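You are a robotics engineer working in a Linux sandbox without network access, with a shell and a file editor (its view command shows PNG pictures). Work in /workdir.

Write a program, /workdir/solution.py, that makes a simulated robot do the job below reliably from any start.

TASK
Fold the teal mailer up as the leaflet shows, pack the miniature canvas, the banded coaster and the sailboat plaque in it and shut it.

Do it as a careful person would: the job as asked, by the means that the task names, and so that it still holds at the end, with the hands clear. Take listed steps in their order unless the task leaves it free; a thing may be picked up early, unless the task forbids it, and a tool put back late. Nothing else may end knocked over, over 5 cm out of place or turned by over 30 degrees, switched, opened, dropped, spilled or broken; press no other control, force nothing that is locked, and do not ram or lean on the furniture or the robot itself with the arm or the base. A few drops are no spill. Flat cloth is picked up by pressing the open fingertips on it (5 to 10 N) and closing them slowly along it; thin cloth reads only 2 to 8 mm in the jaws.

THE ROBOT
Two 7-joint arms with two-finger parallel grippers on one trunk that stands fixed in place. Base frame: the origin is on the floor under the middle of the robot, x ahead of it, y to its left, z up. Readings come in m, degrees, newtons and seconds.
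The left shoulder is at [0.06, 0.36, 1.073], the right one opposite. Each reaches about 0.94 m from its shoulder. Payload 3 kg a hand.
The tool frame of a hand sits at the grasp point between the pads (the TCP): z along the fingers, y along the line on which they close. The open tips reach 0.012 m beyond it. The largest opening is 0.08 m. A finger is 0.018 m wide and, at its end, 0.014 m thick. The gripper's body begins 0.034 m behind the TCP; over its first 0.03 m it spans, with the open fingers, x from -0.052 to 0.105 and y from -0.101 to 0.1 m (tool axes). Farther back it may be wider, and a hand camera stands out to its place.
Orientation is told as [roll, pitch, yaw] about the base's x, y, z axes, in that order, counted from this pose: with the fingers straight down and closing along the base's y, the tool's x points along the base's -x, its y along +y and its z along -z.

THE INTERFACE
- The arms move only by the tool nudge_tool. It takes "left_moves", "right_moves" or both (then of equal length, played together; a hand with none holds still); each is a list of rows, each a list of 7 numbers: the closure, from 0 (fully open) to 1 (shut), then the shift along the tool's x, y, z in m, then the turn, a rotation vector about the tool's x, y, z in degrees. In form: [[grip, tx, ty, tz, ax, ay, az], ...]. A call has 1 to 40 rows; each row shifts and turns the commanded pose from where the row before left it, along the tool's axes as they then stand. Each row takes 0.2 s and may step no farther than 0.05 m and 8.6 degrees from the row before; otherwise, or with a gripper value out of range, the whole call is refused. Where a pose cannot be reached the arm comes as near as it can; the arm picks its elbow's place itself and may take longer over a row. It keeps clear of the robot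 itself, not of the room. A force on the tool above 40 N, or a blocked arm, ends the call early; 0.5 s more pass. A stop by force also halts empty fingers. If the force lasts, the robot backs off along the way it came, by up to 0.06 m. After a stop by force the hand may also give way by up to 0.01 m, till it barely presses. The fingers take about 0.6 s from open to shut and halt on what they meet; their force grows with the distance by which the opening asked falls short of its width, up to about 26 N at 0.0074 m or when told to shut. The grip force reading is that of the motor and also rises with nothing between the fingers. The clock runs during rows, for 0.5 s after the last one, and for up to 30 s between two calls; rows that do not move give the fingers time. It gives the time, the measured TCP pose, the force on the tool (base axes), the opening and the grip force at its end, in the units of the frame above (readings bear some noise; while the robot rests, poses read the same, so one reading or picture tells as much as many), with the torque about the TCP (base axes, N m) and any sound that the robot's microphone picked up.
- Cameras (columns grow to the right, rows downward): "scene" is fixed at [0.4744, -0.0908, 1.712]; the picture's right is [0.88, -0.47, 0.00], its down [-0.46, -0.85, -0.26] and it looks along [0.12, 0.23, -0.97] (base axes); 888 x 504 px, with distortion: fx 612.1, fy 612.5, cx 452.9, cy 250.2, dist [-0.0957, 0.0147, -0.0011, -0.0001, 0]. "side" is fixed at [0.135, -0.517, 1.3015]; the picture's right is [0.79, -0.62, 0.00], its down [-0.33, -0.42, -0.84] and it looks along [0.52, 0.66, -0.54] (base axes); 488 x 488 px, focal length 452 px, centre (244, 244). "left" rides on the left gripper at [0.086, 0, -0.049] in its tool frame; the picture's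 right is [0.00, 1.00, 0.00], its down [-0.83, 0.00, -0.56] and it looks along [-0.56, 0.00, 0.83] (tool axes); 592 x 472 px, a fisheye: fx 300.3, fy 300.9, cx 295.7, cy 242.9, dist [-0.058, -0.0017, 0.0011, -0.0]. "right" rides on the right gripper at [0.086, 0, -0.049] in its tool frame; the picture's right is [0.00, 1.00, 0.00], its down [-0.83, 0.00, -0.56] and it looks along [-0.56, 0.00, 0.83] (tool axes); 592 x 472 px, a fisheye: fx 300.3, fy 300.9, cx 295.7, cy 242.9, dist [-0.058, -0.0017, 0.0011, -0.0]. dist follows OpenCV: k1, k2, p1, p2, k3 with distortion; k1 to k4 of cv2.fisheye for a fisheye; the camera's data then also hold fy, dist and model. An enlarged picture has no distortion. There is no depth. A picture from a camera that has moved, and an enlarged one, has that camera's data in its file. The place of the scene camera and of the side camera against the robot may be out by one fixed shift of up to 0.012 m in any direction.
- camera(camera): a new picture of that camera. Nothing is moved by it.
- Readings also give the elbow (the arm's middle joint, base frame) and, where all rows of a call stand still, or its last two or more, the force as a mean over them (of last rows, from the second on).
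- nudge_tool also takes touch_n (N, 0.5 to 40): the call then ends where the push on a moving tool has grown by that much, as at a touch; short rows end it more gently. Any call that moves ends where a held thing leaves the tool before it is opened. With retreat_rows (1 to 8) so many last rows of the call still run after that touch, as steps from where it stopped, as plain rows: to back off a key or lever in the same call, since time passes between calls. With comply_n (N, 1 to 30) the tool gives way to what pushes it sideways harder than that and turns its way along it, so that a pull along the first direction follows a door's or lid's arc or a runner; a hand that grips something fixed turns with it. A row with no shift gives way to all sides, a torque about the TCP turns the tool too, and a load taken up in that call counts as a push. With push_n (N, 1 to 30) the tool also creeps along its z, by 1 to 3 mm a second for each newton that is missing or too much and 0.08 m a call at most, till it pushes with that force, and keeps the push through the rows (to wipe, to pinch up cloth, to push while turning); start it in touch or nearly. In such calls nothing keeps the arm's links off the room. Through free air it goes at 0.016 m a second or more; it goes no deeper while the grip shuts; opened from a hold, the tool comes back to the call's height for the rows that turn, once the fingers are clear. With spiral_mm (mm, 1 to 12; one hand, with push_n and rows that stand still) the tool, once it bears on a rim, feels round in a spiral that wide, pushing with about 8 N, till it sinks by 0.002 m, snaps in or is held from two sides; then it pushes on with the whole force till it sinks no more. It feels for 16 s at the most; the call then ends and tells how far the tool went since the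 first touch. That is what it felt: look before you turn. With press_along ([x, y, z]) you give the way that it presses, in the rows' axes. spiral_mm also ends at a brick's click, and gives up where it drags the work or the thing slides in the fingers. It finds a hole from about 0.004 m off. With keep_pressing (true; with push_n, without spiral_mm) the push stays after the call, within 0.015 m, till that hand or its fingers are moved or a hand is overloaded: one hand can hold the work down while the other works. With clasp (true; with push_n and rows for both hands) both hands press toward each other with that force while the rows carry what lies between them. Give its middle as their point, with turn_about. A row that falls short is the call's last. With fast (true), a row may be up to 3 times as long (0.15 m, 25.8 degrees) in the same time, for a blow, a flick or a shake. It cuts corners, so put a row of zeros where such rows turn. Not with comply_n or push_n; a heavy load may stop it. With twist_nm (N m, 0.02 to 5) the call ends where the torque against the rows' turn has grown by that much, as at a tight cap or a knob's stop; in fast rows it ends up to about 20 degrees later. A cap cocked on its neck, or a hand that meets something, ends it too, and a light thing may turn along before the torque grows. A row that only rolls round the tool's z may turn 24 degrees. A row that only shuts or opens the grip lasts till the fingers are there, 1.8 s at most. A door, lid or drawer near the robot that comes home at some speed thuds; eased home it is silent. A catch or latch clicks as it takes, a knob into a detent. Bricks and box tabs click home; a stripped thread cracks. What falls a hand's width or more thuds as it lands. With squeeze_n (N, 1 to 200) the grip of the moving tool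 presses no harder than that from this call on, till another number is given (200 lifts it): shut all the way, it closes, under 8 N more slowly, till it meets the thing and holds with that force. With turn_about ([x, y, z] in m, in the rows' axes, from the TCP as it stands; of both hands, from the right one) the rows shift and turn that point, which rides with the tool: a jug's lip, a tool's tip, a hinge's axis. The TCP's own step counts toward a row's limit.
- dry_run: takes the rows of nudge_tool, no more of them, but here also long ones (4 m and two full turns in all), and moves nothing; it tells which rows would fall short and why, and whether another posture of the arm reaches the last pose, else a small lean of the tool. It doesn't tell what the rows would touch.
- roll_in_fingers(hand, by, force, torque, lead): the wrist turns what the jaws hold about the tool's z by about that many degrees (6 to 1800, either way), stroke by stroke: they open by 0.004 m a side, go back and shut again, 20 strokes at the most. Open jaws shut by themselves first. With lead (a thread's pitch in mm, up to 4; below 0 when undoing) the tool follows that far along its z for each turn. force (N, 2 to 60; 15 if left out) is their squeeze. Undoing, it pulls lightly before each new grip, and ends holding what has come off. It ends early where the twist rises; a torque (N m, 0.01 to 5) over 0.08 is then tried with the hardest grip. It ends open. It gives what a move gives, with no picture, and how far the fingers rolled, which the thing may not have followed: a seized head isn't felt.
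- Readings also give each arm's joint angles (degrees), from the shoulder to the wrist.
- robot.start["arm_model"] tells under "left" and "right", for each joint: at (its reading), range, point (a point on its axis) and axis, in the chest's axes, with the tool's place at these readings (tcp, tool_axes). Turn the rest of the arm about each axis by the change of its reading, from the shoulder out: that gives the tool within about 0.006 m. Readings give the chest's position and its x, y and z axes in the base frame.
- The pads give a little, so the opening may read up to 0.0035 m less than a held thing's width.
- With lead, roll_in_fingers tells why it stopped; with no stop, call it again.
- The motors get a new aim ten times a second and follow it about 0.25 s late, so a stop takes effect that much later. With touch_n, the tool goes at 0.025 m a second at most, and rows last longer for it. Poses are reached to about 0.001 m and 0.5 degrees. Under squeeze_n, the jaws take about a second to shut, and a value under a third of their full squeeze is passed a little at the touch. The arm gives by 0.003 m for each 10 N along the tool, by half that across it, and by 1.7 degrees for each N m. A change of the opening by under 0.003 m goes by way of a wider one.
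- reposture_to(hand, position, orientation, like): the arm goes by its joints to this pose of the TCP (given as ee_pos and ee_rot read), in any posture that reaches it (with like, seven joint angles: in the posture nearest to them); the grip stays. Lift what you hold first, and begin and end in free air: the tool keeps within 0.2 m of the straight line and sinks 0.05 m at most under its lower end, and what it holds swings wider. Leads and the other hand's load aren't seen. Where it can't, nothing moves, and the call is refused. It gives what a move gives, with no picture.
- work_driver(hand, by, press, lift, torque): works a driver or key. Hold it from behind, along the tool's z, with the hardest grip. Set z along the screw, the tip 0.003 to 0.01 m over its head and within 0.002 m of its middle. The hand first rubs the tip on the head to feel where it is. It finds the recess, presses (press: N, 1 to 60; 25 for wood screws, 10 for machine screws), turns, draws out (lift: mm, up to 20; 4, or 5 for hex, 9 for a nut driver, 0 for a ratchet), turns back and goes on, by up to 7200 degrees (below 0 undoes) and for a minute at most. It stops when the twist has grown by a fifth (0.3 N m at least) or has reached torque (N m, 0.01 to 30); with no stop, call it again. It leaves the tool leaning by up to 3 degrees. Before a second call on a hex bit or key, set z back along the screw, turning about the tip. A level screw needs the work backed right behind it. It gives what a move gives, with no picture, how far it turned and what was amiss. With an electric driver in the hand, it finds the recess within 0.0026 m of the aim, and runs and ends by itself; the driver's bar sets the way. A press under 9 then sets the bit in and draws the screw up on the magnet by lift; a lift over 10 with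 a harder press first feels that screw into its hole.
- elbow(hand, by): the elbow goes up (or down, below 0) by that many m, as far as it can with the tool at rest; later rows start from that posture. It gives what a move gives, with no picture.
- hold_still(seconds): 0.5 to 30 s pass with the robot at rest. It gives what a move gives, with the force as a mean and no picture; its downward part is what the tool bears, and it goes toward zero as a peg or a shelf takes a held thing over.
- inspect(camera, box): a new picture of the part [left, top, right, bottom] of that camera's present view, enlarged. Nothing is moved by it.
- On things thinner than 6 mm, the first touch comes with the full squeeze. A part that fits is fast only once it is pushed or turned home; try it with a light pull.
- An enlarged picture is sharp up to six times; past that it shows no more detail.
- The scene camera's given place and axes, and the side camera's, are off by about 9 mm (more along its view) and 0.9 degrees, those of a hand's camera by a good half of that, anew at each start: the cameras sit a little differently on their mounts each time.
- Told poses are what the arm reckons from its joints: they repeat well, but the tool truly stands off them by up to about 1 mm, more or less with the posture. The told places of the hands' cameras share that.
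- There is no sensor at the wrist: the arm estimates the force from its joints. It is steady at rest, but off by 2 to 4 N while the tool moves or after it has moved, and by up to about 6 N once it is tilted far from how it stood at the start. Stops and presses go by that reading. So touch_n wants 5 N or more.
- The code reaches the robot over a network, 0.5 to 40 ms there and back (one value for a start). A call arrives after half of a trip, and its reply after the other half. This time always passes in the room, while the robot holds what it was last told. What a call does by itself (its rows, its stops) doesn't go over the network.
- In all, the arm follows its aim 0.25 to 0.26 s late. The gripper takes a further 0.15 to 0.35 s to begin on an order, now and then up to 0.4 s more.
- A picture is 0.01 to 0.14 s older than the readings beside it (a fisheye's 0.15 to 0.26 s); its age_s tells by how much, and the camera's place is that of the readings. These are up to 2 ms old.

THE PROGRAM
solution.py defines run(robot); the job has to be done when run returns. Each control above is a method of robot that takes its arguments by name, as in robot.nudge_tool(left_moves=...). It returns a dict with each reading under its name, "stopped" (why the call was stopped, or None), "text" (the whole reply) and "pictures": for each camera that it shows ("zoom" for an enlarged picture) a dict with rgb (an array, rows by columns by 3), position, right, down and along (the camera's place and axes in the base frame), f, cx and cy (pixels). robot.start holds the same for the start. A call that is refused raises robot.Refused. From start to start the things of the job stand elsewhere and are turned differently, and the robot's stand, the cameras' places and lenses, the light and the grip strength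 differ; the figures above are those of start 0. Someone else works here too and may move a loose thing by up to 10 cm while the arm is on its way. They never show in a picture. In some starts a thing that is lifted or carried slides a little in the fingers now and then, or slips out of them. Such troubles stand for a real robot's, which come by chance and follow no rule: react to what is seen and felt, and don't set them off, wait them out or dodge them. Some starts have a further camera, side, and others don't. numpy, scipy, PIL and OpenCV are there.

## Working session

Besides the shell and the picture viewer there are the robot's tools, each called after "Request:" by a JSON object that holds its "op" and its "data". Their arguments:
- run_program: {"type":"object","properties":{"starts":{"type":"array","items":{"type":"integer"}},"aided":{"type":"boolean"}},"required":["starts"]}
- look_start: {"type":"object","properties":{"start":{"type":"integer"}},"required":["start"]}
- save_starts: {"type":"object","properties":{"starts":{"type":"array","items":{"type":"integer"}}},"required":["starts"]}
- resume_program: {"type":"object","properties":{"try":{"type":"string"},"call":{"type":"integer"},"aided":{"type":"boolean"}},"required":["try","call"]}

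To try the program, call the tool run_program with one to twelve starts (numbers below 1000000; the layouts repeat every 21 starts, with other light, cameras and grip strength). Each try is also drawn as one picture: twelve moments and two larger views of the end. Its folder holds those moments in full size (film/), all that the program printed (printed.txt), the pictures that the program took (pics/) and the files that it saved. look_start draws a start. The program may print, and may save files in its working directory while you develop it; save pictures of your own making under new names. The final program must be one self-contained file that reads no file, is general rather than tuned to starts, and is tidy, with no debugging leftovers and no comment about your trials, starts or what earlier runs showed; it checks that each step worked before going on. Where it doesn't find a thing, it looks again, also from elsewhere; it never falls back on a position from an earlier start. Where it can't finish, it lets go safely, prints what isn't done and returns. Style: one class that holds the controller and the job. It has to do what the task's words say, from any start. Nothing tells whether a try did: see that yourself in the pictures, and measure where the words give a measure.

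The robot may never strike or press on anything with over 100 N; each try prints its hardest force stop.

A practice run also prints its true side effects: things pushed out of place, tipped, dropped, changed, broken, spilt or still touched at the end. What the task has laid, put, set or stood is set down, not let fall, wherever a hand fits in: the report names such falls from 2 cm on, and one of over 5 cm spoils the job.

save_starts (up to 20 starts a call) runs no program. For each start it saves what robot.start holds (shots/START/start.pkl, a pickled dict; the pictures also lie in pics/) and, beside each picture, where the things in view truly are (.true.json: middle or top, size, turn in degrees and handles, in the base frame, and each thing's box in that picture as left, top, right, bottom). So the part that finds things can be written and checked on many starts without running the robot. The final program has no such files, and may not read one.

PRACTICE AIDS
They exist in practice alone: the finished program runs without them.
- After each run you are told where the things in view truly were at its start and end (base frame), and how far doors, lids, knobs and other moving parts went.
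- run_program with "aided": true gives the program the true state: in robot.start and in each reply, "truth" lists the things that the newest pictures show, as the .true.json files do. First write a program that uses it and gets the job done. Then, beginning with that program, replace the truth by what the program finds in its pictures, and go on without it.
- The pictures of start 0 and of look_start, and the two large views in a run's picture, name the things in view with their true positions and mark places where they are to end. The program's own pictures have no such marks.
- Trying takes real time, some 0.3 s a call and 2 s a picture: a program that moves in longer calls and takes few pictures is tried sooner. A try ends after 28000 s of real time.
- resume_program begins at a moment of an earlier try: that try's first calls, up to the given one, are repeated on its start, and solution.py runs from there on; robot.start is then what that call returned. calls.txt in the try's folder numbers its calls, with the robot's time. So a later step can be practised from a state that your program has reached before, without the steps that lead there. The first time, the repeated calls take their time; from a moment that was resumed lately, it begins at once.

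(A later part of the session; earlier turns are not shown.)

Request:
{"op": "run_program", "data": {"starts": [8], "aided": true}}

```text
start 8: the program ran to its end; ended at 13 s after 6 calls; force stops 0; side effects: none; picture: runs/004_start8/film.png
truly, at the start (base frame, m): teal mailer middle [0.504, 0.18, 0.741], turned -89.0 degrees; miniature canvas middle [0.714, -0.089, 0.748], turned -118.0 degrees; teal mailer inside top [0.508, 0.181, 0.743], turned -89.0 degrees; banded coaster middle [0.514, -0.156, 0.748], turned 57.0 degrees; sailboat plaque middle [0.439, -0.141, 0.749], turned -77.0 degrees; teal mailer left back ear middle [0.586, 0.297, 0.741], turned to 0.0 degrees (shut 90.0, open 0.0); teal mailer left lid wing middle [0.672, 0.286, 0.741], turned to 0.0 degrees (shut 90.0, open 0.0); teal mailer back wall middle [0.589, 0.182, 0.741], turned to -0.0 degrees (shut 90.0, open 0.0); teal mailer left outer wall middle [0.502, 0.303, 0.741], turned to -0.0 degrees (shut 90.0, open 0.0); teal mailer lid middle [0.673, 0.183, 0.741], turned to -0.0 degrees (shut 90.0, open 0.0); teal mailer left wall top middle [0.501, 0.335, 0.741], turned to 0.0 degrees (shut 90.0, open 0.0); teal mailer left inner wall middle [0.501, 0.367, 0.741], turned to 0.0 degrees (shut 90.0, open 0.0); holed disc middle [0.635, 0.459, 0.75], turned -90.0 degrees; teal mailer tuck flap middle [0.753, 0.184, 0.741], turned to -0.0 degrees (shut 90.0, open 0.0); teal mailer right inner wall middle [0.507, -0.006, 0.741], turned to 0.0 degrees (shut 90.0, open 0.0); teal mailer left front ear middle [0.418, 0.294, 0.741], turned to -0.0 degrees (shut 90.0, open 0.0)
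truly, at the end (base frame, m): teal mailer middle [0.504, 0.18, 0.741], turned -89.0 degrees; miniature canvas middle [0.714, -0.089, 0.748], turned -118.0 degrees; teal mailer inside top [0.508, 0.181, 0.743], turned -89.0 degrees; banded coaster middle [0.514, -0.156, 0.748], turned 57.0 degrees; sailboat plaque middle [0.439, -0.141, 0.749], turned -77.0 degrees; teal mailer left back ear middle [0.586, 0.297, 0.741], turned to 0.0 degrees (shut 90.0, open 0.0); teal mailer left lid wing middle [0.672, 0.286, 0.741], turned to 0.0 degrees (shut 90.0, open 0.0); teal mailer back wall middle [0.589, 0.182, 0.741], turned to -0.0 degrees (shut 90.0, open 0.0); teal mailer left outer wall middle [0.502, 0.303, 0.741], turned to -0.0 degrees (shut 90.0, open 0.0); teal mailer lid middle [0.673, 0.183, 0.741], turned to -0.0 degrees (shut 90.0, open 0.0); teal mailer left wall top middle [0.501, 0.335, 0.741], turned to 0.0 degrees (shut 90.0, open 0.0); teal mailer left inner wall middle [0.501, 0.367, 0.741], turned to 0.0 degrees (shut 90.0, open 0.0); holed disc middle [0.635, 0.459, 0.75], turned -90.0 degrees; teal mailer tuck flap middle [0.753, 0.184, 0.741], turned to -0.0 degrees (shut 90.0, open 0.0); teal mailer left front ear middle [0.418, 0.294, 0.741], turned to -0.0 degrees (shut 90.0, open 0.0); top knob middle [0.47, 0.464, 0.76], turned -90.0 degrees
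truly, parts that move: teal mailer left back ear turns from 90 (shut) to 0 (open) degrees: 0 at the start, 0 to 0 on the way, 0 at the end; teal mailer left lid wing turns from 90 (shut) to 0 (open) degrees: 0 at the start, 0 to 0 on the way, 0 at the end; teal mailer back wall turns from 90 (shut) to 0 (open) degrees: -0 at the start, -0 to -0 on the way, -0 at the end; teal mailer left outer wall turns from 90 (shut) to 0 (open) degrees: -0 at the start, -0 to -0 on the way, -0 at the end; teal mailer lid turns from 90 (shut) to 0 (open) degrees: -0 at the start, -0 to -0 on the way, -0 at the end; teal mailer left wall top turns from 90 (shut) to 0 (open) degrees: 0 at the start, 0 to 0 on the way, 0 at the end; teal mailer left inner wall turns from 90 (shut) to 0 (open) degrees: 0 at the start, 0 to 0 on the way, 0 at the end; teal mailer tuck flap turns from 90 (shut) to 0 (open) degrees: -0 at the start, -0 to -0 on the way, -0 at the end
 [-1.97, 0.21, -0.43]
left_wrist_torque: [-0.25, 0.04, 0.17]
left_opening: 0.0
left_gripper_force: 18.1
left_joint angles: [3.2, 7.2, 4.3, 122.4, -0.8, 50.2, -11.9]
left_elbow: [0.181, 0.3469, 1.376]
right_ee_pos: [0.6008, -0.2524, 1.0044]
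right_ee_rot: [0.0, 0.0, 0.1]
right_wrist_force: [-0.2, -0.7, 1.3]
right_mean force: [0.29, -0.08, 0.59]
right_wrist_torque: [0.04, 0.0, 0.04]
right_opening: 0.08
right_gripper_force: 0.0
right_joint angles: [6.6, 4.9, 4.7, 122.8, -0.5, 52.4, 11.5]
right_elbow: [0.1669, -0.341, 1.381]
left joints allow a turn about the tool's z of: [200.0, -130.0]
chest position: [-0.0002, 0.0, 1.0731]
chest axes: [[1.0, 0.0, 0.0], [0.0, 1.0, 0.0], [0.0, 0.0, 1.0]]
1.9648597240447998 ['stopped', 'text', 'left hand would fall short', 'truth', 'pictures'] left hand would fall short: row 1 (row 1: the arm is stretched; short by 0.258 m and 0.0 degrees; no clear posture reaches the last pose from here)
1.5517404079437256 ['stopped', 'text', 't', 'left_ee_pos', 'left_ee_rot', 'left_wrist_force', 'left_mean force', 'left_wrist_torque', 'left_opening', 'left_gripper_force', 'left_joint angles', 'left_elbow', 'right_ee_pos', 'right_ee_rot', 'right_wrist_force', 'right_mean force', 'right_wrist_torque', 'right_opening', 'right_gripper_force', 'right_joint angles', 'right_elbow', 'chest position', 'chest axes', 'truth', 'pictures'] t: 12.7
left_ee_pos: [0.6139, 0.2879, 0.9882]
left_ee_rot: [0.1, -0.2, -19.9]
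left_wrist_force: [-1.5, 0.1, 0.3]
left_mean force: [-1.39, 0.07, 0.29]
left_wrist_torque: [-0.23, 0.03, 0.18]
left_opening: 0.0
left_gripper_force: 17.3
left_joint angles: [3.2, 7.2, 4.3, 122.4, -0.8, 50.2, -11.9]
left_elbow: [0.181, 0.3469, 1.376]
right_ee_pos: [0.6008, -0.2524, 1.0044]
right_ee_rot: [0.0, 0.0, 0.1]
right_wrist_force: [0.5, -0.5, 1.2]
right_mean force: [0.04, -0.41, 1.47]
right_wrist_torque: [0.0, 0.06, 0.03]
right_opening: 0.08
right_gripper_force: 0.1
right_joint angles: [6.6, 4.9, 4.7, 122.8, -0.5, 52.4, 11.5]
right_elbow: [0.1669, -0.341, 1.381]
chest position: [-0.0002, 0.0, 1.0731]
chest axes: [[1.0, 0.0, 0.0], [0.0, 1.0, 0.0], [0.0, 0.0, 1.0]]
2.142979145050049 ['stopped', 'text', 'taken', 'truth', 'pictures'] taken
1.26 times; it has an f, cx and cy of its own {'position': array([0.5322, 0.3172, 1.0371]), 'right': array([3.413e-01, 9.399e-01, 6.000e-04]), 'down': array([ 0.7754, -0.2819,  0.565 ]), 'along': array([ 0.5313, -0.1925, -0.825 ]), 'f': 378.2, 'cx': 284.0, 'cy': 65.3, 'age_s': 0.208, 'rgb': (592, 592, 3)}
```

```bash
cd /workdir; head -c 2500 runs/004_start8/printed.txt; ls runs/004_start8/pics; cat runs/004_start8/calls.txt
```

```text
/workdir/runs/004_start8
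import ok
['teal mailer', 'miniature canvas', 'teal mailer inside', 'banded coaster', 'sailboat plaque', 'teal mailer left back ear', 'teal mailer left lid wing', 'teal mailer back wall', 'teal mailer left outer wall', 'teal mailer lid', 'teal mailer left wall top', 'teal mailer left inner wall', 'holed disc', 'teal mailer tuck flap', 'teal mailer right inner wall', 'teal mailer left front ear']
1.772608757019043 ['stopped', 'text', 't', 'left_ee_pos', 'left_ee_rot', 'left_wrist_force', 'left_wrist_torque', 'left_opening', 'left_gripper_force', 'left_joint angles', 'left_elbow', 'right_ee_pos', 'right_ee_rot', 'right_wrist_force', 'right_wrist_torque', 'right_opening', 'right_gripper_force', 'right_joint angles', 'right_elbow', "left joints allow a turn about the tool's z of", 'chest position', 'chest axes', 'truth', 'pictures'] [] t: 1.6
left_ee_pos: [0.6138, 0.2877, 0.9882]
left_ee_rot: [0.1, -0.2, -19.8]
left_wrist_force: [-2.0, -0.7, 0.3]
left_wrist_torque: [-0.05, -0.06, 0.24]
left_opening: 0.08
left_gripper_force: 0.1
left_joint angles: [3.2, 7.2, 4.3, 122.5, -0.8, 50.2, -11.8]
left_elbow: [0.181, 0.3469, 1.376]
right_ee_pos: [0.6007, -0.2525, 1.0044]
right_ee_rot: [0.0, 0.0, 0.1]
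right_wrist_force: [-0.5, -0.2, -0.3]
right_wrist_torque: [0.03, -0.03, 0.05]
right_opening: 0.08
right_gripper_force: 0.1
right_joint angles: [6.6, 4.9, 4.7, 122.8, -0.5, 52.4, 11.5]
right_elbow: [0.1669, -0.341, 1.381]
left joints allow a turn about the tool's z of: [200.0, -130.0]
chest position: [-0.0003, 0.0, 1.0731]
chest axes: [[1.0, 0.0, 0.0001], [0.0, 1.0, 0.0], [-0.0001, 0.0, 1.0]]
['teal mailer', 'miniature canvas', 'teal mailer inside', 'banded coaster', 'sailboat plaque', 'teal mailer left back ear', 'teal mailer left lid wing', 'teal mailer back wall', 'teal mailer left outer wall', 'teal mailer lid', 'teal mailer left wall top', 'teal mailer left inner wall', 'holed disc', 'teal mailer tuck flap', 'teal mailer left front ear', 'top knob']
9.134806394577026 t: 11.1
left_ee_pos: [0.6139, 0.2879, 0.9882]
left_ee_rot: [0.1, -0.2, -19.9]
left_wrist_force: [-1.5, 0.1, 0.1]
left_mean force: [-1.97, 0.21, -0.43]
left_wrist_torque: [-0.25, 0.04, 0.17]
left_opening: 0.0
left_gripper_force: 18.1
left_joint angles: [3.2, 7.2, 4.3, 122.4, -0.8, 50.2, -11.9]
left_elbow: [0.181, 0.3469, 1.376]
right_ee_pos: [0.6008, -0.2524, 1.0044]
right_ee_rot: [0.0, 0.0, 0.1]
right_wrist_force: [-0.2, -0.7, 1.3]
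right_mean force: [0.29, -0.08, 0.59]
right_wrist_t000_left.json
000_left.png
000_right.json
000_right.png
000_scene.json
000_scene.png
000_side.json
000_side.png
006_left.json
006_left.png
007_zoom.json
007_zoom.png
1 1.6 s nudge_tool
2 11.1 s nudge_tool
3 11.2 s dry_run
4 12.7 s hold_still
5 12.7 s camera
6 12.7 s inspect
```

```bash
cd /workdir; cat > lib.py <<'E'
import numpy as np, time, cv2
from scipy.spatial.transform import Rotation as Rot
np.set_printoptions(precision=4,suppress=True,linewidth=160)
R0=np.diag([-1.,1.,-1.])
HANDS=('left','right')
def rot_of(e): return Rot.from_euler('xyz',e,degrees=True).as_matrix()@R0
def eul_of(R): return Rot.from_matrix(R@R0).as_euler('xyz',degrees=True)
def Rv(axis,deg): 
    a=np.array(axis,float); return Rot.from_rotvec(a/np.linalg.norm(a)*np.radians(deg)).as_matrix()
def Rz(d): return Rv([0,0,1],d)
def A(*a): return np.array(a,float)
def project(pic,P):
    P=np.atleast_2d(P)-pic['position']
    x,y,z=P@pic['right'],P@pic['down'],P@pic['along']
    f=pic['f'];fy=pic.get('fy',f);d=pic.get('dist');m=pic.get('model')
    if m=='fisheye':
        r=np.hypot(x,y)+1e-12;t=np.arctan2(r,z);td=t*(1+d[0]*t**2+d[1]*t**4+d[2]*t**6+d[3]*t**8)
        a,b=x/r*td,y/r*td
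    else:
        a,b=x/z,y/z
        if d is not None:
            r2=a*a+b*b;k=1+d[0]*r2+d[1]*r2**2+d[4]*r2**3
            a,b=a*k+2*d[2]*a*b+d[3]*(r2+2*a*a),b*k+d[2]*(r2+2*b*b)+2*d[3]*a*b
    return np.c_[f*a+pic['cx'],fy*b+pic['cy']]
SHORT={'front wall':'F','back wall':'B','left outer wall':'Lo','left wall top':'Lt','left inner wall':'Li','right outer wall':'Ro','right wall top':'Rt','right inner wall':'Ri','left front ear':'eLF','left back ear':'eLB','right front ear':'eRF','right back ear':'eRB','lid':'lid','left lid wing':'wL','right lid wing':'wR','tuck flap':'tuck'}
class Dev:
    def __init__(s,robot):
        s.r=robot; s.last=robot.start; s.cams={}; s.cmd={}; s.grip={}; s.th={}
        s.cams.update(robot.start.get('pictures',{}))
        s.note(robot.start)
        for h in HANDS:
            s.cmd[h]=s.pose(h); s.grip[h]=float(np.clip(1-s.last[h+'_opening']/0.08,0,1))
            if s.grip[h]<0.01: s.grip[h]=0.
            if s.grip[h]>0.99: s.grip[h]=1.
    def note(s,r):
        if 'left_ee_pos' in r: s.last=r
        s.fresh=set()
        for t in r.get('truth',[]): s.th[t['name']]=t; s.fresh.add(t['name'])
        return r
    def pose(s,h): return np.array(s.last[h+'_ee_pos']),rot_of(s.last[h+'_ee_rot'])
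    def frame(s):
        m=s.th['teal mailer']; s.c=A(m['centre'][0],m['centre'][1],0.74); s.M=Rz(m['yaw']+90); return s.c,m['yaw']
    # mailer frame: x toward lid, y to left, z up from table (mm)
    def P(s,x,y,z): return s.c+s.M@A(x,y,z)/1000
    def loc(s,p): return s.M.T@(np.array(p)-s.c)*1000
    def rows(s,h,way,n_each):
        p,R=s.cmd[h]; out=[]; g0=s.grip[h]
        for w,n in zip(way,n_each):
            p1,R1=w[0],w[1]; g=w[2] if len(w)>2 and w[2] is not None else g0
            rv=Rot.from_matrix(R.T@R1).as_rotvec()/n; dp=(p1-p)/n
            for i in range(n):
                out.append([float(g if len(w)<4 else g0+(g-g0)*(i+1)/n),*(R.T@dp),*np.degrees(rv)])
                R=R@Rot.from_rotvec(rv).as_matrix(); p=p+dp
            g0=g
        return out,(p,R),g0
    def go(s,step=0.04,turn=8.,tag='',quiet=False,**kw):
        ways={h:kw.pop(h) for h in HANDS if h in kw}
        ways={h:(w if isinstance(w,list) else [w]) for h,w in ways.items()}
        K=max(len(w) for w in ways.values()); ns=np.ones(K,int)
        for h,w in ways.items():
            w+= [w[-1]]*(K-len(w)); p,R=s.cmd[h]
            for i,x in enumerate(w):
                ns[i]=max(ns[i],np.ceil(np.linalg.norm(x[0]-p)/step-1e-6),np.ceil(np.degrees(Rot.from_matrix(R.T@x[1]).magnitude())/turn-1e-6)); p,R=x[0],x[1]
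        rows={}
        for h,w in ways.items(): rows[h],s.cmd[h],s.grip[h]=s.rows(h,w,ns)
        for i in range(0,int(ns.sum()),40):
            r=s.note(s.r.nudge_tool(**{h+'_moves':[[float(v) for v in x] for x in rows[h][i:i+40]] for h in rows},**kw))
            if r['stopped']: break
        extra=[l for l in r['text'].split('\n') if not any(l.startswith(k) for k in ('t:','left_','right_','chest','left joints','right joints'))]
        if not quiet or r['stopped'] or extra: s.show(tag,list(rows),extra)
        if r['stopped'] or 'push_n' in kw or 'comply_n' in kw:
            for h in rows: s.cmd[h]=s.pose(h)
        return r
    def show(s,tag,hs=HANDS,extra=()):
        r=s.last; o=f"[{r['t']:.1f}] {tag}"
        for h in hs:
            p,R=s.pose(h); e=s.M.T@(p-s.cmd[h][0])*1000; ea=np.degrees(Rot.from_matrix(R.T@s.cmd[h][1]).magnitude())
            o+=f" | {h[0].upper()} {np.round(s.loc(p),1).tolist()} err {np.round(e,1).tolist()} {ea:.1f}d F {np.round(s.M.T@r[h+'_wrist_force'],1).tolist()} op {r[h+'_opening']*1000:.1f}"
        print(o,*extra); a=s.angles()
        if a: print('      ',a)
    def angles(s):
        o=''
        for k,v in SHORT.items():
            n='teal mailer '+k
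            if n in s.fresh and abs(s.th[n]['now'])>0.5: o+=f"{v}={s.th[n]['now']:.0f} "
        if 'teal mailer' in s.fresh:
            m=s.th['teal mailer']; o+=f"| M {np.round(s.loc(m['centre']),0).tolist()} yaw {m['yaw']} tilt {m.get('tilt')}"
        return o
    def cam(s,c):
        r=s.note(s.r.camera(camera=c)); s.cams[c]=r['pictures'][c]; return s.cams[c]
    def zoom(s,c,p,half):
        pic=s.cams[c]
        if c in HANDS:
            tp,R=s.pose(c); pic=dict(pic,position=tp+R@A(.086,0,-.049),right=R@A(0,1,0),down=R@A(-.8267,0,-.5626),along=R@A(-.5626,0,.8267))
        q=project(pic,p)[0]; d=np.linalg.norm(p-pic['position']); w=half/d*pic['f']
        H,W=pic['rgb'].shape[:2]
        r=s.note(s.r.inspect(camera=c,box=[int(max(0,q[0]-w)),int(max(0,q[1]-w)),int(min(W,q[0]+w)),int(min(H,q[1]+w))])); return r['pictures']['zoom']
E
cat > solution.py <<'E'
import sys; sys.path.insert(0,'/workdir')
from lib import *
import pickle
def run(robot):
    d=Dev(robot); d.frame(); pics={}
    Rl=d.M@rot_of([0,25,0])
    d.go(left=(d.P(60,0,330),Rl),tag='look')
    pics['top']=d.cam('left')
    for i,(x,y) in enumerate([(0,130),(0,-130),(190,0),(50,0)]):
        pics[f'z{i}']=d.zoom('left',d.P(x,y,0),0.13 if i<3 else 0.25)
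    Rr=Rv([1,0,0],56)@rot_of([0,0,90])
    T=A(0.5,0.15,0.86)
    d.go(left=(T,rot_of([0,0,90]),0.5),right=(T+A(0,-0.16,0.055),Rr,0),tag='pose')
    pics['a0']=d.zoom('right',T+A(0,0,0.05),0.13)
    pics['a1']=d.zoom('right',T+A(0,0,0.015),0.05)
    d.go(left=(T,rot_of([0,0,90]),1),tag='shut')
    pics['a2']=d.zoom('right',T+A(0,0,0.015),0.05)
    d.go(left=(T,rot_of([0,0,0]),1),tag='turn')
    pics['b0']=d.zoom('right',T+A(0,0,0.05),0.13)
    pics['b1']=d.zoom('right',T+A(0,0,0.015),0.05)
    pics['s']=d.zoom('side',T+A(0,0,0.08),0.2)
    pickle.dump(pics,open('pics.pkl','wb'))
    # how commanded pose carries over
    d.go(left=(d.P(0,0,30),d.M@R0,1),tag='over')
    d.go(left=(d.P(0,0,5),d.M@R0,1),touch_n=6,step=0.004,tag='touch')
    d.go(left=d.cmd['left'],tag='still')
    for k in range(4):
        p,R=d.cmd['left']; d.go(left=(p-A(0,0,0.001),R),tag='press')
    d.go(left=d.cmd['left'],tag='still')
    d.go(left=(d.P(0,0,30),d.M@R0,1),tag='over')
E
```

```text
(no output)
```

Request:
{"op": "run_program", "data": {"starts": [8], "aided": true}}

```text
start 8: the program ran to its end; ended at 17 s after 24 calls; force stops 0; side effects: none; picture: runs/005_start8/film.png
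truly, at the start (base frame, m): teal mailer middle [0.504, 0.18, 0.741], turned -89.0 degrees; miniature canvas middle [0.714, -0.089, 0.748], turned -118.0 degrees; teal mailer inside top [0.508, 0.181, 0.743], turned -89.0 degrees; banded coaster middle [0.514, -0.156, 0.748], turned 57.0 degrees; sailboat plaque middle [0.439, -0.141, 0.749], turned -77.0 degrees; teal mailer left back ear middle [0.586, 0.297, 0.741], turned to 0.0 degrees (shut 90.0, open 0.0); teal mailer left lid wing middle [0.672, 0.286, 0.741], turned to 0.0 degrees (shut 90.0, open 0.0); teal mailer back wall middle [0.589, 0.182, 0.741], turned to -0.0 degrees (shut 90.0, open 0.0); teal mailer left outer wall middle [0.502, 0.303, 0.741], turned to -0.0 degrees (shut 90.0, open 0.0); teal mailer lid middle [0.673, 0.183, 0.741], turned to -0.0 degrees (shut 90.0, open 0.0); teal mailer left wall top middle [0.501, 0.335, 0.741], turned to 0.0 degrees (shut 90.0, open 0.0); teal mailer left inner wall middle [0.501, 0.367, 0.741], turned to 0.0 degrees (shut 90.0, open 0.0); holed disc middle [0.635, 0.459, 0.75], turned -90.0 degrees; teal mailer tuck flap middle [0.753, 0.184, 0.741], turned to -0.0 degrees (shut 90.0, open 0.0); teal mailer right inner wall middle [0.507, -0.006, 0.741], turned to 0.0 degrees (shut 90.0, open 0.0); teal mailer left front ear middle [0.418, 0.294, 0.741], turned to -0.0 degrees (shut 90.0, open 0.0)
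truly, at the end (base frame, m): teal mailer middle [0.504, 0.18, 0.742], turned -89.0 degrees; miniature canvas middle [0.714, -0.089, 0.748], turned -118.0 degrees; teal mailer inside top [0.508, 0.18, 0.743], turned -89.0 degrees; banded coaster middle [0.514, -0.156, 0.748], turned 57.0 degrees; sailboat plaque middle [0.439, -0.141, 0.749], turned -77.0 degrees; teal mailer front wall middle [0.418, 0.179, 0.742], turned to 0.0 degrees (shut 90.0, open 0.0); teal mailer back wall middle [0.589, 0.182, 0.742], turned to 0.0 degrees (shut 90.0, open 0.0); teal mailer right outer wall middle [0.506, 0.058, 0.742], turned to 0.0 degrees (shut 90.0, open 0.0); teal mailer left outer wall middle [0.502, 0.303, 0.742], turned to 0.0 degrees (shut 90.0, open 0.0); teal mailer right front ear middle [0.421, 0.064, 0.742], turned to 0.0 degrees (shut 90.0, open 0.0); teal mailer right back ear middle [0.59, 0.067, 0.742], turned to 0.0 degrees (shut 90.0, open 0.0); teal mailer left front ear middle [0.418, 0.294, 0.742], turned to 0.0 degrees (shut 90.0, open 0.0); teal mailer left back ear middle [0.586, 0.297, 0.742], turned to 0.0 degrees (shut 90.0, open 0.0); teal mailer right wall top middle [0.506, 0.026, 0.742], turned to -0.0 degrees (shut 90.0, open 0.0); teal mailer left wall top middle [0.501, 0.335, 0.742], turned to -0.0 degrees (shut 90.0, open 0.0); teal mailer lid middle [0.673, 0.183, 0.742], turned to -0.0 degrees (shut 90.0, open 0.0)
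truly, parts that move: teal mailer left back ear turns from 90 (shut) to 0 (open) degrees: 0 at the start, 0 to 0 on the way, 0 at the end; teal mailer left lid wing turns from 90 (shut) to 0 (open) degrees: 0 at the start, 0 to 0 on the way, 0 at the end; teal mailer back wall turns from 90 (shut) to 0 (open) degrees: -0 at the start, -0 to -0 on the way, 0 at the end; teal mailer left outer wall turns from 90 (shut) to 0 (open) degrees: -0 at the start, -0 to -0 on the way, 0 at the end; teal mailer lid turns from 90 (shut) to 0 (open) degrees: -0 at the start, -0 to -0 on the way, -0 at the end; teal mailer left wall top turns from 90 (shut) to 0 (open) degrees: 0 at the start, 0 to 0 on the way, -0 at the end; teal mailer left inner wall turns from 90 (shut) to 0 (open) degrees: 0 at the start, 0 to 0 on the way, 0 at the end; teal mailer tuck flap turns from 90 (shut) to 0 (open) degrees: -0 at the start, -0 to -0 on the way, -0 at the end
[1.4] look | L [60.0, -0.1, 330.2] err [0.0, -0.1, 0.2] 0.2d F [1.0, 0.9, 0.9] op 80.0
       | M [0.0, 0.0, 1.0] yaw -89.0 tilt 0
[4.8] pose | L [-4.3, -29.6, 120.1] err [0.2, 0.3, 0.1] 0.3d F [-1.0, -1.4, 0.6] op 40.0 | R [-7.6, -189.9, 174.9] err [-0.3, 0.0, -0.1] 0.3d F [1.2, -1.9, -0.1] op 80.0
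       | M [0.0, 0.0, 1.0] yaw -89.0 tilt 0
[6.0] shut | L [-4.6, -29.6, 120.1] err [-0.1, 0.3, 0.1] 0.3d F [-1.9, 0.5, 1.7] op 0.0
       | M [0.0, 0.0, 1.0] yaw -89.0 tilt 0
[9.0] turn | L [-4.7, -30.0, 120.3] err [-0.2, -0.1, 0.3] 0.2d F [-0.1, -0.8, 0.7] op 0.0
       | M [0.0, 0.0, 1.0] yaw -89.0 tilt 0
[10.3] over | L [0.6, -0.9, 30.5] err [0.6, -0.9, 0.5] 0.3d F [0.8, -2.6, 2.1] op 0.0
       | M [0.0, 0.0, 1.0] yaw -89.0 tilt 0
[12.0] touch | L [0.1, -0.0, 15.8] err [0.1, -0.0, 10.8] 0.3d F [-0.0, -0.3, 0.7] op 0.0 stopped in row 6 (left hand): the force on the tool changed by as much as was asked; the commanded pose now lies on the row's line, as far along as the tool got
       | M [0.0, 0.0, 1.0] yaw -89.0 tilt 0
[12.8] still | L [0.1, -0.0, 15.8] err [0.0, 0.0, 0.0] 0.0d F [-0.1, -0.5, 0.5] op 0.0
       | M [0.0, 0.0, 1.0] yaw -89.0 tilt 0
[13.5] press | L [0.1, -0.0, 15.8] err [0.0, 0.0, 1.0] 0.0d F [-0.3, -0.4, 3.2] op 0.0
       | M [0.0, 0.0, 1.0] yaw -89.0 tilt 0
[14.2] press | L [0.1, -0.0, 15.7] err [0.0, 0.0, 1.9] 0.0d F [-1.0, 0.5, 6.1] op 0.0
       | M [0.0, 0.0, 1.0] yaw -89.0 tilt 0
[14.9] press | L [0.1, -0.1, 15.7] err [-0.0, -0.1, 2.9] 0.0d F [-1.7, 0.9, 8.3] op 0.0
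       | M [0.0, 0.0, 1.0] yaw -89.0 tilt 0
[15.7] press | L [0.1, -0.1, 15.7] err [-0.0, -0.1, 3.9] 0.0d F [-2.4, 1.1, 10.9] op 0.0
       | M [0.0, 0.0, 1.0] yaw -89.0 tilt 0
[16.4] still | L [0.1, -0.1, 15.7] err [-0.0, -0.1, 3.9] 0.0d F [-2.2, 0.9, 11.0] op 0.0
       | M [0.0, 0.0, 1.0] yaw -89.0 tilt 0
[17.1] over | L [-0.8, 0.3, 29.7] err [-0.8, 0.3, -0.3] 0.4d F [0.3, -0.7, -1.0] op 0.0
       | M [0.0, 0.0, 2.0] yaw -89.0 tilt 0
```

```bash
cd /workdir; cat > rect.py <<'E'
from lib import *
import pickle
pics=pickle.load(open('runs/005_start8/pics.pkl','rb'))
c=A(0.504,0.18,0.743);M=Rz(1.1)
S=3
xs=np.arange(290,-130,-1/S); ys=np.arange(230,-230,-1/S)
X,Y=np.meshgrid(xs,ys,indexing='ij')
P=c+np.c_[X.ravel(),Y.ravel(),0*X.ravel()]@M.T/1000
out=np.zeros(X.shape+(3,),np.uint8)
for k in ['top','z3','z0','z1','z2']:
    q=project(pics[k],P).reshape(X.shape+(2,)).astype(np.float32)
    im=cv2.remap(pics[k]['rgb'],q[...,0],q[...,1],cv2.INTER_CUBIC)
    ok=(q[...,0]>2)&(q[...,1]>2)&(q[...,0]<pics[k]['rgb'].shape[1]-3)&(q[...,1]<pics[k]['rgb'].shape[0]-3)
    out[ok]=im[ok]
for x in range(-120,290,20):
    r=int((290-x)*S); cv2.line(out,(0,r),(12,r),(255,255,0),1); cv2.putText(out,str(x),(14,r+4),0,0.4,(255,0,0))
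for y in range(-220,230,20):
    r=int((230-y)*S); cv2.line(out,(r,0),(r,12),(255,255,0),1); cv2.putText(out,str(y),(r-12,26),0,0.4,(255,0,0))
cv2.imwrite('v/rect.png',out[...,::-1])
ims=[pics[k]['rgb'] for k in ['a0','a1','a2','b0','b1','s']]
ims=[cv2.resize(i,(592,592))[::-1,::-1] if j<5 else cv2.resize(i,(592,592)) for j,i in enumerate(ims)]
cv2.imwrite('v/fing.png',np.vstack([np.hstack(ims[:3]),np.hstack(ims[3:])])[...,::-1])
E
python3 rect.py
```

```text
(no output)
```

View /workdir/v/rect.png

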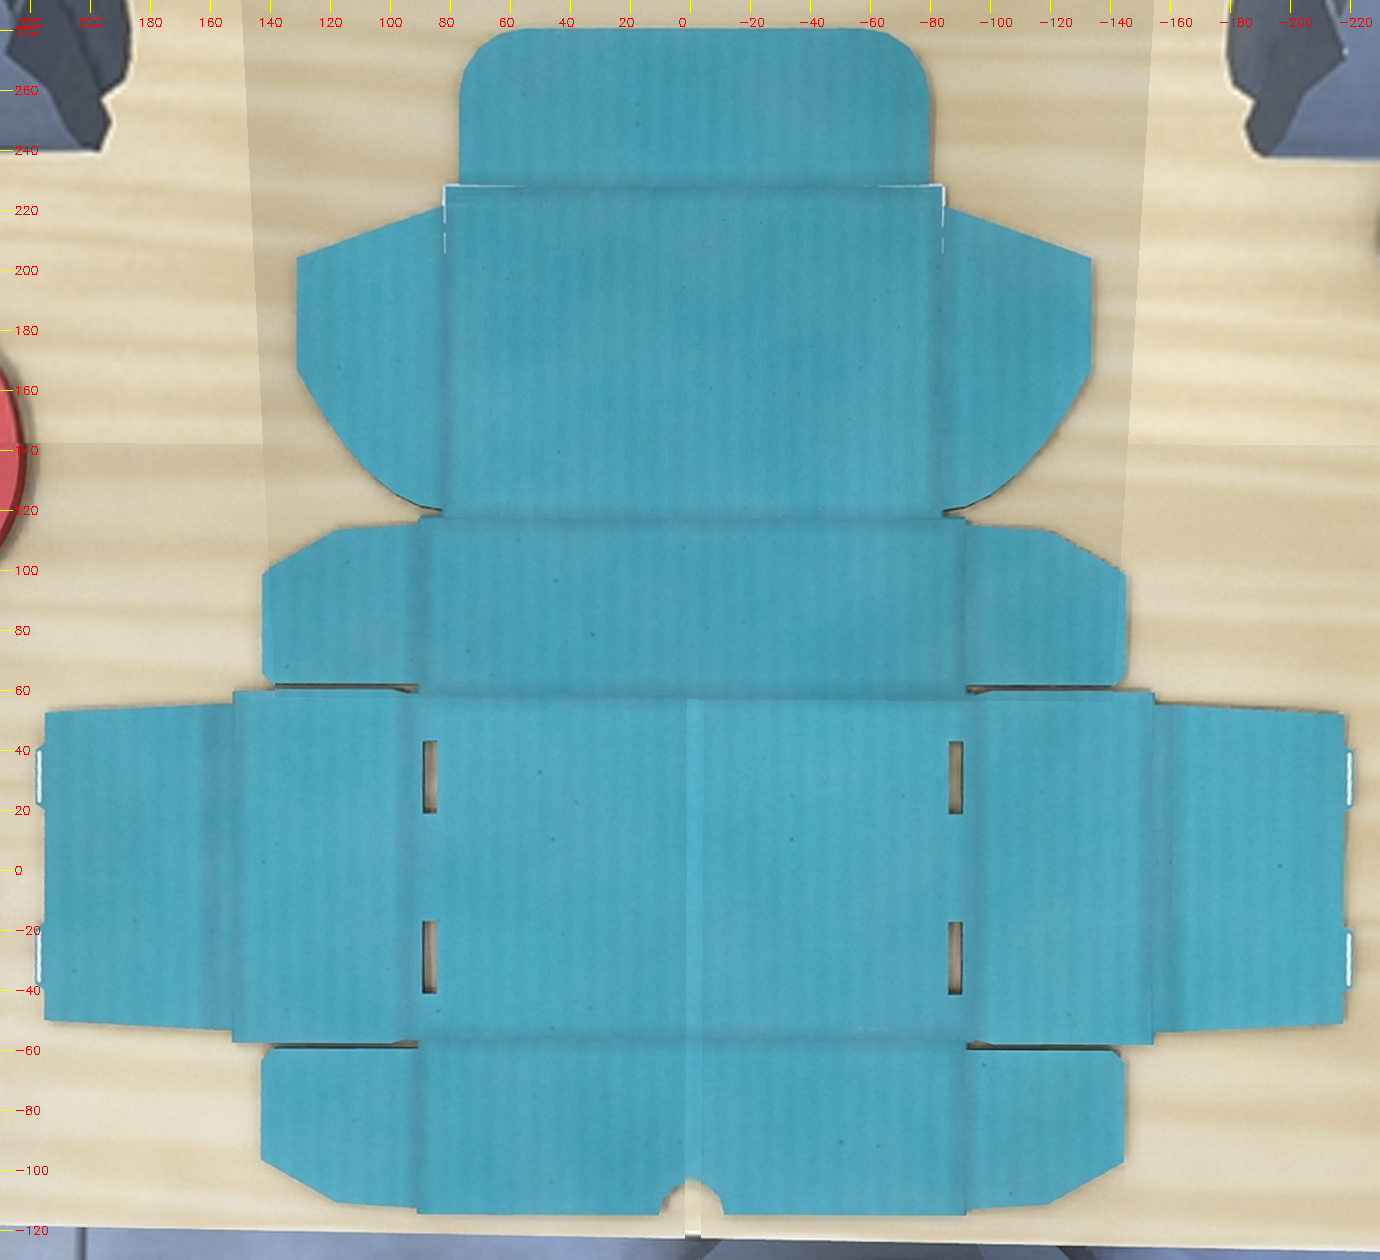

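View /workdir/v/fing.png

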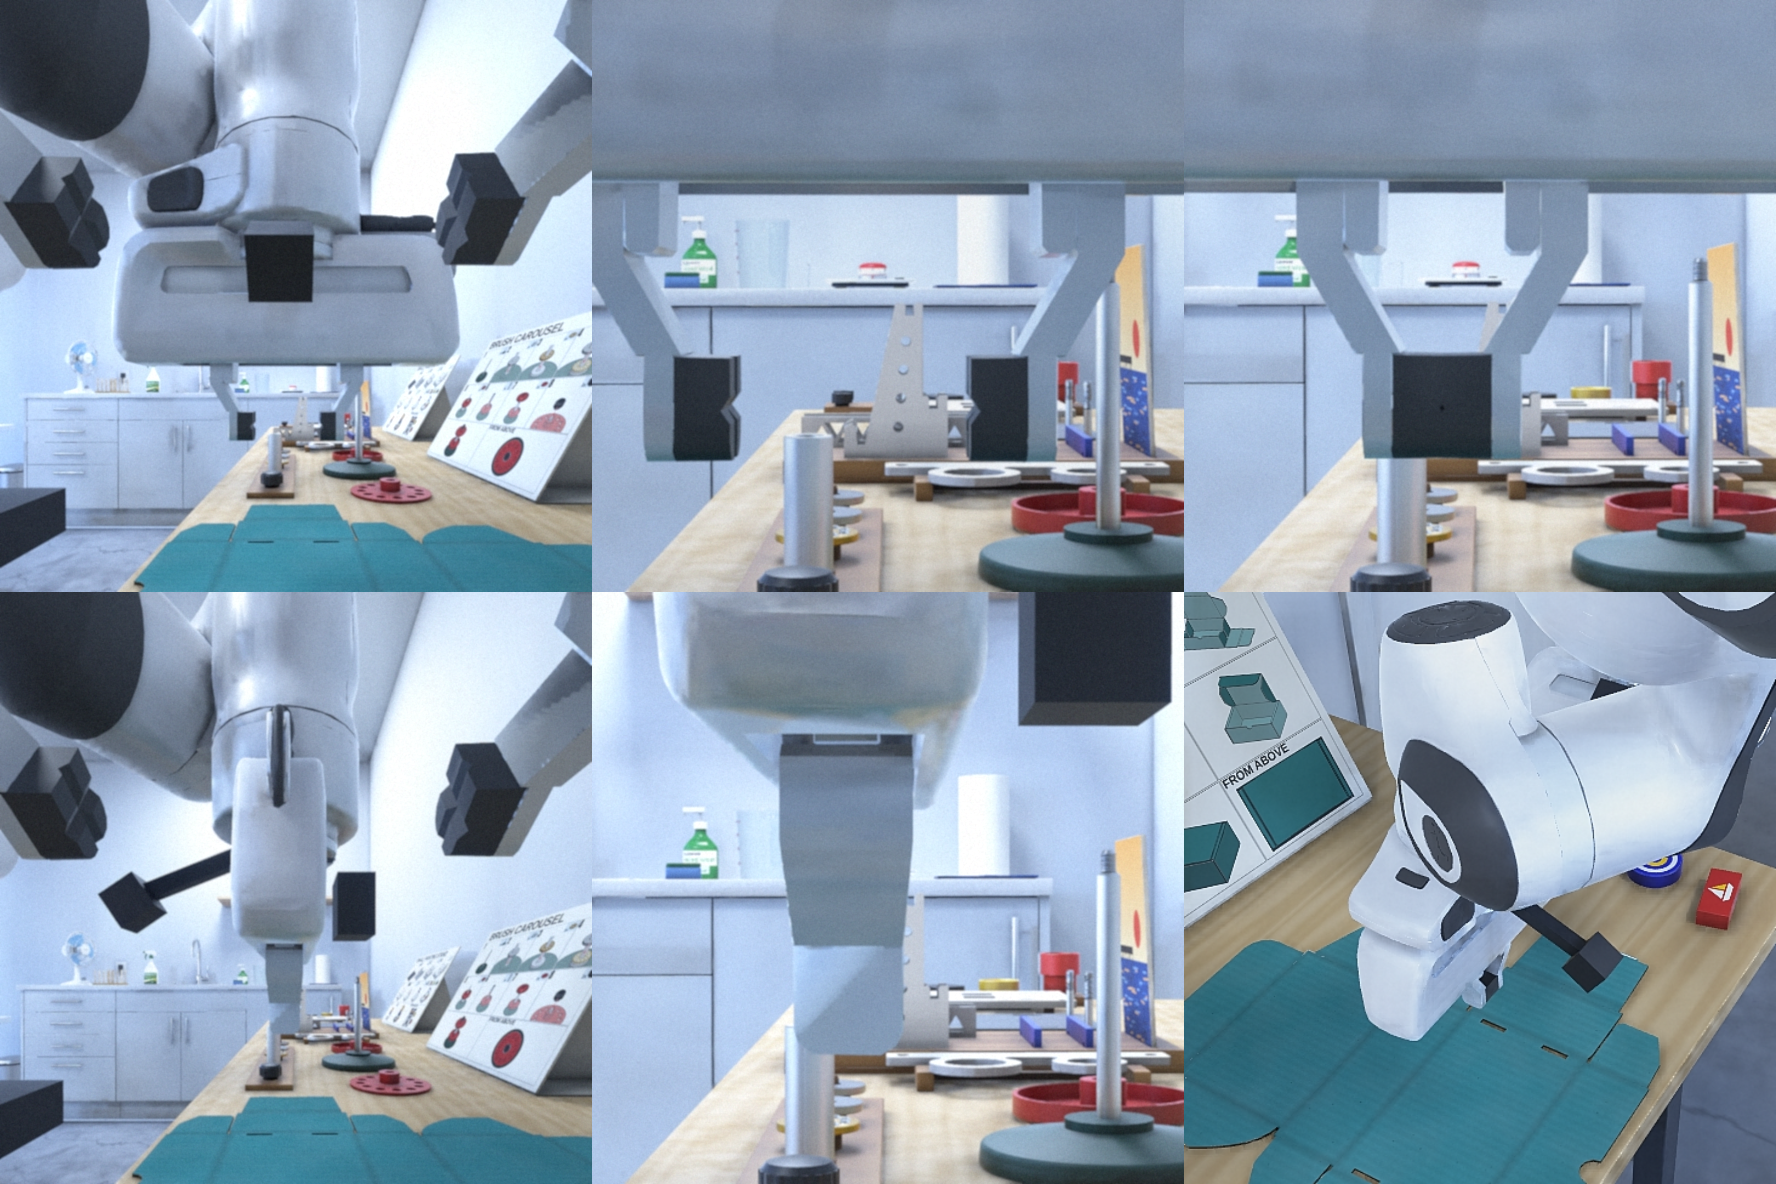

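```bash
cd /workdir
cat > solution.py <<'E'
import sys; sys.path.insert(0,'/workdir')
from lib import *
def run(robot):
    d=Dev(robot); d.frame()
    RL=d.M@Rv([1,0,0],-20)@rot_of([0,0,-90]); RR=d.M@rot_of([0,0,90])
    d.go(left=(d.P(0,55,40),RL,1),right=(d.P(0,-236,40),RR,1),tag='over')
    d.go(left=(d.P(0,55,12),RL),right=(d.P(0,-236,18),RR),step=0.008,tag='hold')
    d.cam('side')
    d.go(right=(d.P(0,-236,5),RR),touch_n=5,step=0.003,tag='table')
    z=d.loc(d.pose('right')[0])[2]+0.6
    d.go(right=(d.P(0,-236,z),RR),tag='up')
    d.go(right=(d.P(0,-210,z),RR),touch_n=5,step=0.002,tag='edge')
    y=d.loc(d.pose('right')[0])[1]
    d.go(right=(d.P(0,y+1.5,z),RR),tag='push')
    r=-y-9-93.3-1.5
    for a in (5,10,20,30):
        d.go(right=(d.P(0,-93.3-9-r*np.cos(np.radians(a)),z+r*np.sin(np.radians(a))),RR),step=0.005,tag=f'arc{a}')
        if a in(10,30): d.zoom('side',d.P(0,-150,20),0.15)
    p=d.loc(d.cmd['right'][0])
    d.go(right=(d.P(0,-250,p[2]),RR),tag='release')
    d.note(robot.hold_still(seconds=3)); d.show('wait')
E
```

```text
(no output)
```

Request:
{"op": "run_program", "data": {"starts": [8], "aided": true}}

```text
start 8: the program ran to its end; ended at 19 s after 15 calls; force stops 0; side effects: none; picture: runs/006_start8/film.png
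truly, at the start (base frame, m): teal mailer middle [0.504, 0.18, 0.741], turned -89.0 degrees; miniature canvas middle [0.714, -0.089, 0.748], turned -118.0 degrees; teal mailer inside top [0.508, 0.181, 0.743], turned -89.0 degrees; banded coaster middle [0.514, -0.156, 0.748], turned 57.0 degrees; sailboat plaque middle [0.439, -0.141, 0.749], turned -77.0 degrees; teal mailer left back ear middle [0.586, 0.297, 0.741], turned to 0.0 degrees (shut 90.0, open 0.0); teal mailer left lid wing middle [0.672, 0.286, 0.741], turned to 0.0 degrees (shut 90.0, open 0.0); teal mailer back wall middle [0.589, 0.182, 0.741], turned to -0.0 degrees (shut 90.0, open 0.0); teal mailer left outer wall middle [0.502, 0.303, 0.741], turned to -0.0 degrees (shut 90.0, open 0.0); teal mailer lid middle [0.673, 0.183, 0.741], turned to -0.0 degrees (shut 90.0, open 0.0); teal mailer left wall top middle [0.501, 0.335, 0.741], turned to 0.0 degrees (shut 90.0, open 0.0); teal mailer left inner wall middle [0.501, 0.367, 0.741], turned to 0.0 degrees (shut 90.0, open 0.0); holed disc middle [0.635, 0.459, 0.75], turned -90.0 degrees; teal mailer tuck flap middle [0.753, 0.184, 0.741], turned to -0.0 degrees (shut 90.0, open 0.0); teal mailer right inner wall middle [0.507, -0.006, 0.741], turned to 0.0 degrees (shut 90.0, open 0.0); teal mailer left front ear middle [0.418, 0.294, 0.741], turned to -0.0 degrees (shut 90.0, open 0.0)
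truly, at the end (base frame, m): teal mailer middle [0.505, 0.187, 0.741], turned -90.0 degrees; miniature canvas middle [0.714, -0.089, 0.748], turned -118.0 degrees; teal mailer inside top [0.509, 0.187, 0.743], turned -90.0 degrees; banded coaster middle [0.514, -0.156, 0.748], turned 57.0 degrees; sailboat plaque middle [0.439, -0.141, 0.749], turned -77.0 degrees; teal mailer left outer wall middle [0.504, 0.309, 0.742], turned to 0.0 degrees (shut 90.0, open 0.0); teal mailer front wall middle [0.419, 0.186, 0.742], turned to 0.0 degrees (shut 90.0, open 0.0); teal mailer right inner wall middle [0.506, 0.0, 0.742], turned to -0.0 degrees (shut 90.0, open 0.0); teal mailer back wall middle [0.59, 0.187, 0.741], turned to -0.0 degrees (shut 90.0, open 0.0); teal mailer left front ear middle [0.42, 0.301, 0.742], turned to 0.0 degrees (shut 90.0, open 0.0); teal mailer left wall top middle [0.503, 0.342, 0.742], turned to -0.0 degrees (shut 90.0, open 0.0); teal mailer left back ear middle [0.588, 0.302, 0.742], turned to 0.0 degrees (shut 90.0, open 0.0); teal mailer right wall top middle [0.506, 0.032, 0.742], turned to 0.0 degrees (shut 90.0, open 0.0); teal mailer left inner wall middle [0.503, 0.373, 0.742], turned to -0.0 degrees (shut 90.0, open 0.0); teal mailer right outer wall middle [0.506, 0.064, 0.742], turned to 0.1 degrees (shut 90.0, open 0.0); teal mailer lid middle [0.674, 0.188, 0.741], turned to 0.0 degrees (shut 90.0, open 0.0)
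truly, parts that move: teal mailer left back ear turns from 90 (shut) to 0 (open) degrees: 0 at the start, 0 to 0 on the way, 0 at the end; teal mailer left lid wing turns from 90 (shut) to 0 (open) degrees: 0 at the start, 0 to 0 on the way, 0 at the end; teal mailer back wall turns from 90 (shut) to 0 (open) degrees: -0 at the start, -0 to -0 on the way, -0 at the end; teal mailer left outer wall turns from 90 (shut) to 0 (open) degrees: -0 at the start, -0 to -0 on the way, 0 at the end; teal mailer lid turns from 90 (shut) to 0 (open) degrees: -0 at the start, -0 to -0 on the way, 0 at the end; teal mailer left wall top turns from 90 (shut) to 0 (open) degrees: 0 at the start, 0 to 0 on the way, -0 at the end; teal mailer left inner wall turns from 90 (shut) to 0 (open) degrees: 0 at the start, 0 to 0 on the way, -0 at the end; teal mailer tuck flap turns from 90 (shut) to 0 (open) degrees: -0 at the start, -0 to -0 on the way, -0 at the end
[3.1] over | L [0.5, 54.5, 40.2] err [0.5, -0.5, 0.2] 0.3d F [-0.0, -0.9, -0.1] op 0.0 | R [0.3, -235.6, 40.0] err [0.3, 0.4, 0.0] 0.2d F [-0.3, -1.4, -0.1] op 0.0
       | M [0.0, 0.0, 1.0] yaw -89.0 tilt 0
[4.4] hold | L [0.7, 54.4, 17.5] err [0.7, -0.6, 5.5] 0.1d F [-5.3, -0.1, 14.0] op 0.0 | R [0.1, -235.9, 18.8] err [0.1, 0.1, 0.8] 0.2d F [1.0, -0.7, 2.4] op 0.0
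       | M [0.0, 0.0, 1.0] yaw -89.0 tilt 0
[5.8] table | R [0.1, -236.1, 12.4] err [0.1, -0.1, 7.4] 0.1d F [-1.0, -0.4, 2.5] op 0.0 stopped in row 4 (right hand): the force on the tool changed by as much as was asked; the commanded pose now lies on the row's line, as far along as the tool got
       | M [0.0, 0.0, 1.0] yaw -89.0 tilt 0
[6.5] up | R [0.2, -236.1, 12.3] err [0.2, -0.1, -0.7] 0.2d F [-0.7, 0.0, 2.4] op 0.0
       | M [0.0, 0.0, 1.0] yaw -89.0 tilt 0
[9.3] edge | R [0.1, -217.8, 12.4] err [0.1, -7.8, -0.6] 0.2d F [-1.1, -0.1, 0.0] op 0.0 stopped in row 11 (right hand): the force on the tool changed by as much as was asked; the commanded pose now lies on the row's line, as far along as the tool got
       | M [1.0, 6.0, 1.0] yaw -89.0 tilt 0
[10.0] push | R [0.1, -217.1, 13.2] err [0.1, -0.8, 0.2] 0.3d F [1.1, -1.4, 1.0] op 0.0
       | M [1.0, 6.0, 1.0] yaw -89.0 tilt 0
[10.9] arc5 | R [-0.3, -216.3, 23.3] err [-0.3, -0.4, 0.4] 0.3d F [0.7, -0.6, -0.1] op 0.0
       | M [1.0, 7.0, 2.0] yaw -90.0 tilt 0
[11.9] arc10 | R [0.2, -214.9, 33.0] err [0.2, -0.3, 0.2] 0.3d F [0.4, -0.1, -1.3] op 0.0
       | M [1.0, 7.0, 1.0] yaw -90.0 tilt 0
[13.2] arc20 | R [0.8, -209.4, 52.3] err [0.8, 0.0, 0.3] 0.3d F [1.2, 0.3, -0.1] op 0.0
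       | M [1.0, 7.0, 1.0] yaw -90.0 tilt 0
[14.6] arc30 | R [-0.0, -201.3, 70.2] err [-0.0, -0.3, 0.2] 0.3d F [1.7, 1.2, -1.0] op 0.0
       | M [1.0, 7.0, 1.0] yaw -90.0 tilt 0
[15.5] release | R [-0.2, -250.1, 70.2] err [-0.2, -0.1, 0.2] 0.3d F [0.8, 2.4, 1.5] op 0.0
       | M [1.0, 7.0, 1.0] yaw -90.0 tilt 0
[19.0] wait | L [0.9, 54.5, 17.8] err [0.9, -0.5, 5.8] 0.2d F [0.9, -0.4, -0.2] op 0.0 | R [-0.2, -250.1, 70.1] err [-0.2, -0.1, 0.1] 0.3d F [1.7, 0.8, 1.1] op 0.0
       | M [1.0, 7.0, 1.0] yaw -90.0 tilt 0
```

```bash
cd /workdir; cat > solution.py <<'E'
import sys; sys.path.insert(0,'/workdir')
from lib import *
def run(robot):
    d=Dev(robot); d.frame()
    RL=d.M@Rv([1,0,0],-20)@rot_of([0,0,-90]); RR=d.M@rot_of([0,0,90])
    d.go(left=(d.P(0,55,40),RL,1),right=(d.P(0,-236,40),RR,1),tag='over',quiet=1)
    d.go(left=(d.P(0,55,18.5),RL),right=(d.P(0,-236,18),RR),step=0.008,tag='hold',quiet=1)
    d.go(left=[d.cmd['left']]*8,push_n=18,keep_pressing=True,tag='press')
    d.cam('side')
    d.go(right=(d.P(0,-236,5),RR),touch_n=5,step=0.003,tag='table')
    d.show('both')
    z=d.loc(d.pose('right')[0])[2]+0.6
    d.go(right=(d.P(0,-236,z+1),RR),tag='up',quiet=1)
    d.go(right=(d.P(0,-230,z),RR),tag='up')
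    d.go(right=(d.P(0,-210,z),RR),touch_n=5,step=0.002,tag='edge')
    y=d.loc(d.pose('right')[0])[1]
    d.go(right=(d.P(0,y+1.5,z),RR),tag='push')
    d.show('both')
    r=-y-9-93.3-1.5
    for a in (5,10,20,30):
        d.go(right=(d.P(0,-93.3-9-r*np.cos(np.radians(a)),z+r*np.sin(np.radians(a))),RR),step=0.005,tag=f'arc{a}')
        if a in(10,30): d.zoom('side',d.P(0,-150,20),0.15)
    p=d.loc(d.cmd['right'][0])
    d.go(right=(d.P(0,-250,p[2]),RR),tag='release')
    d.note(robot.hold_still(seconds=3)); d.show('wait')
E
```

```text
(no output)
```

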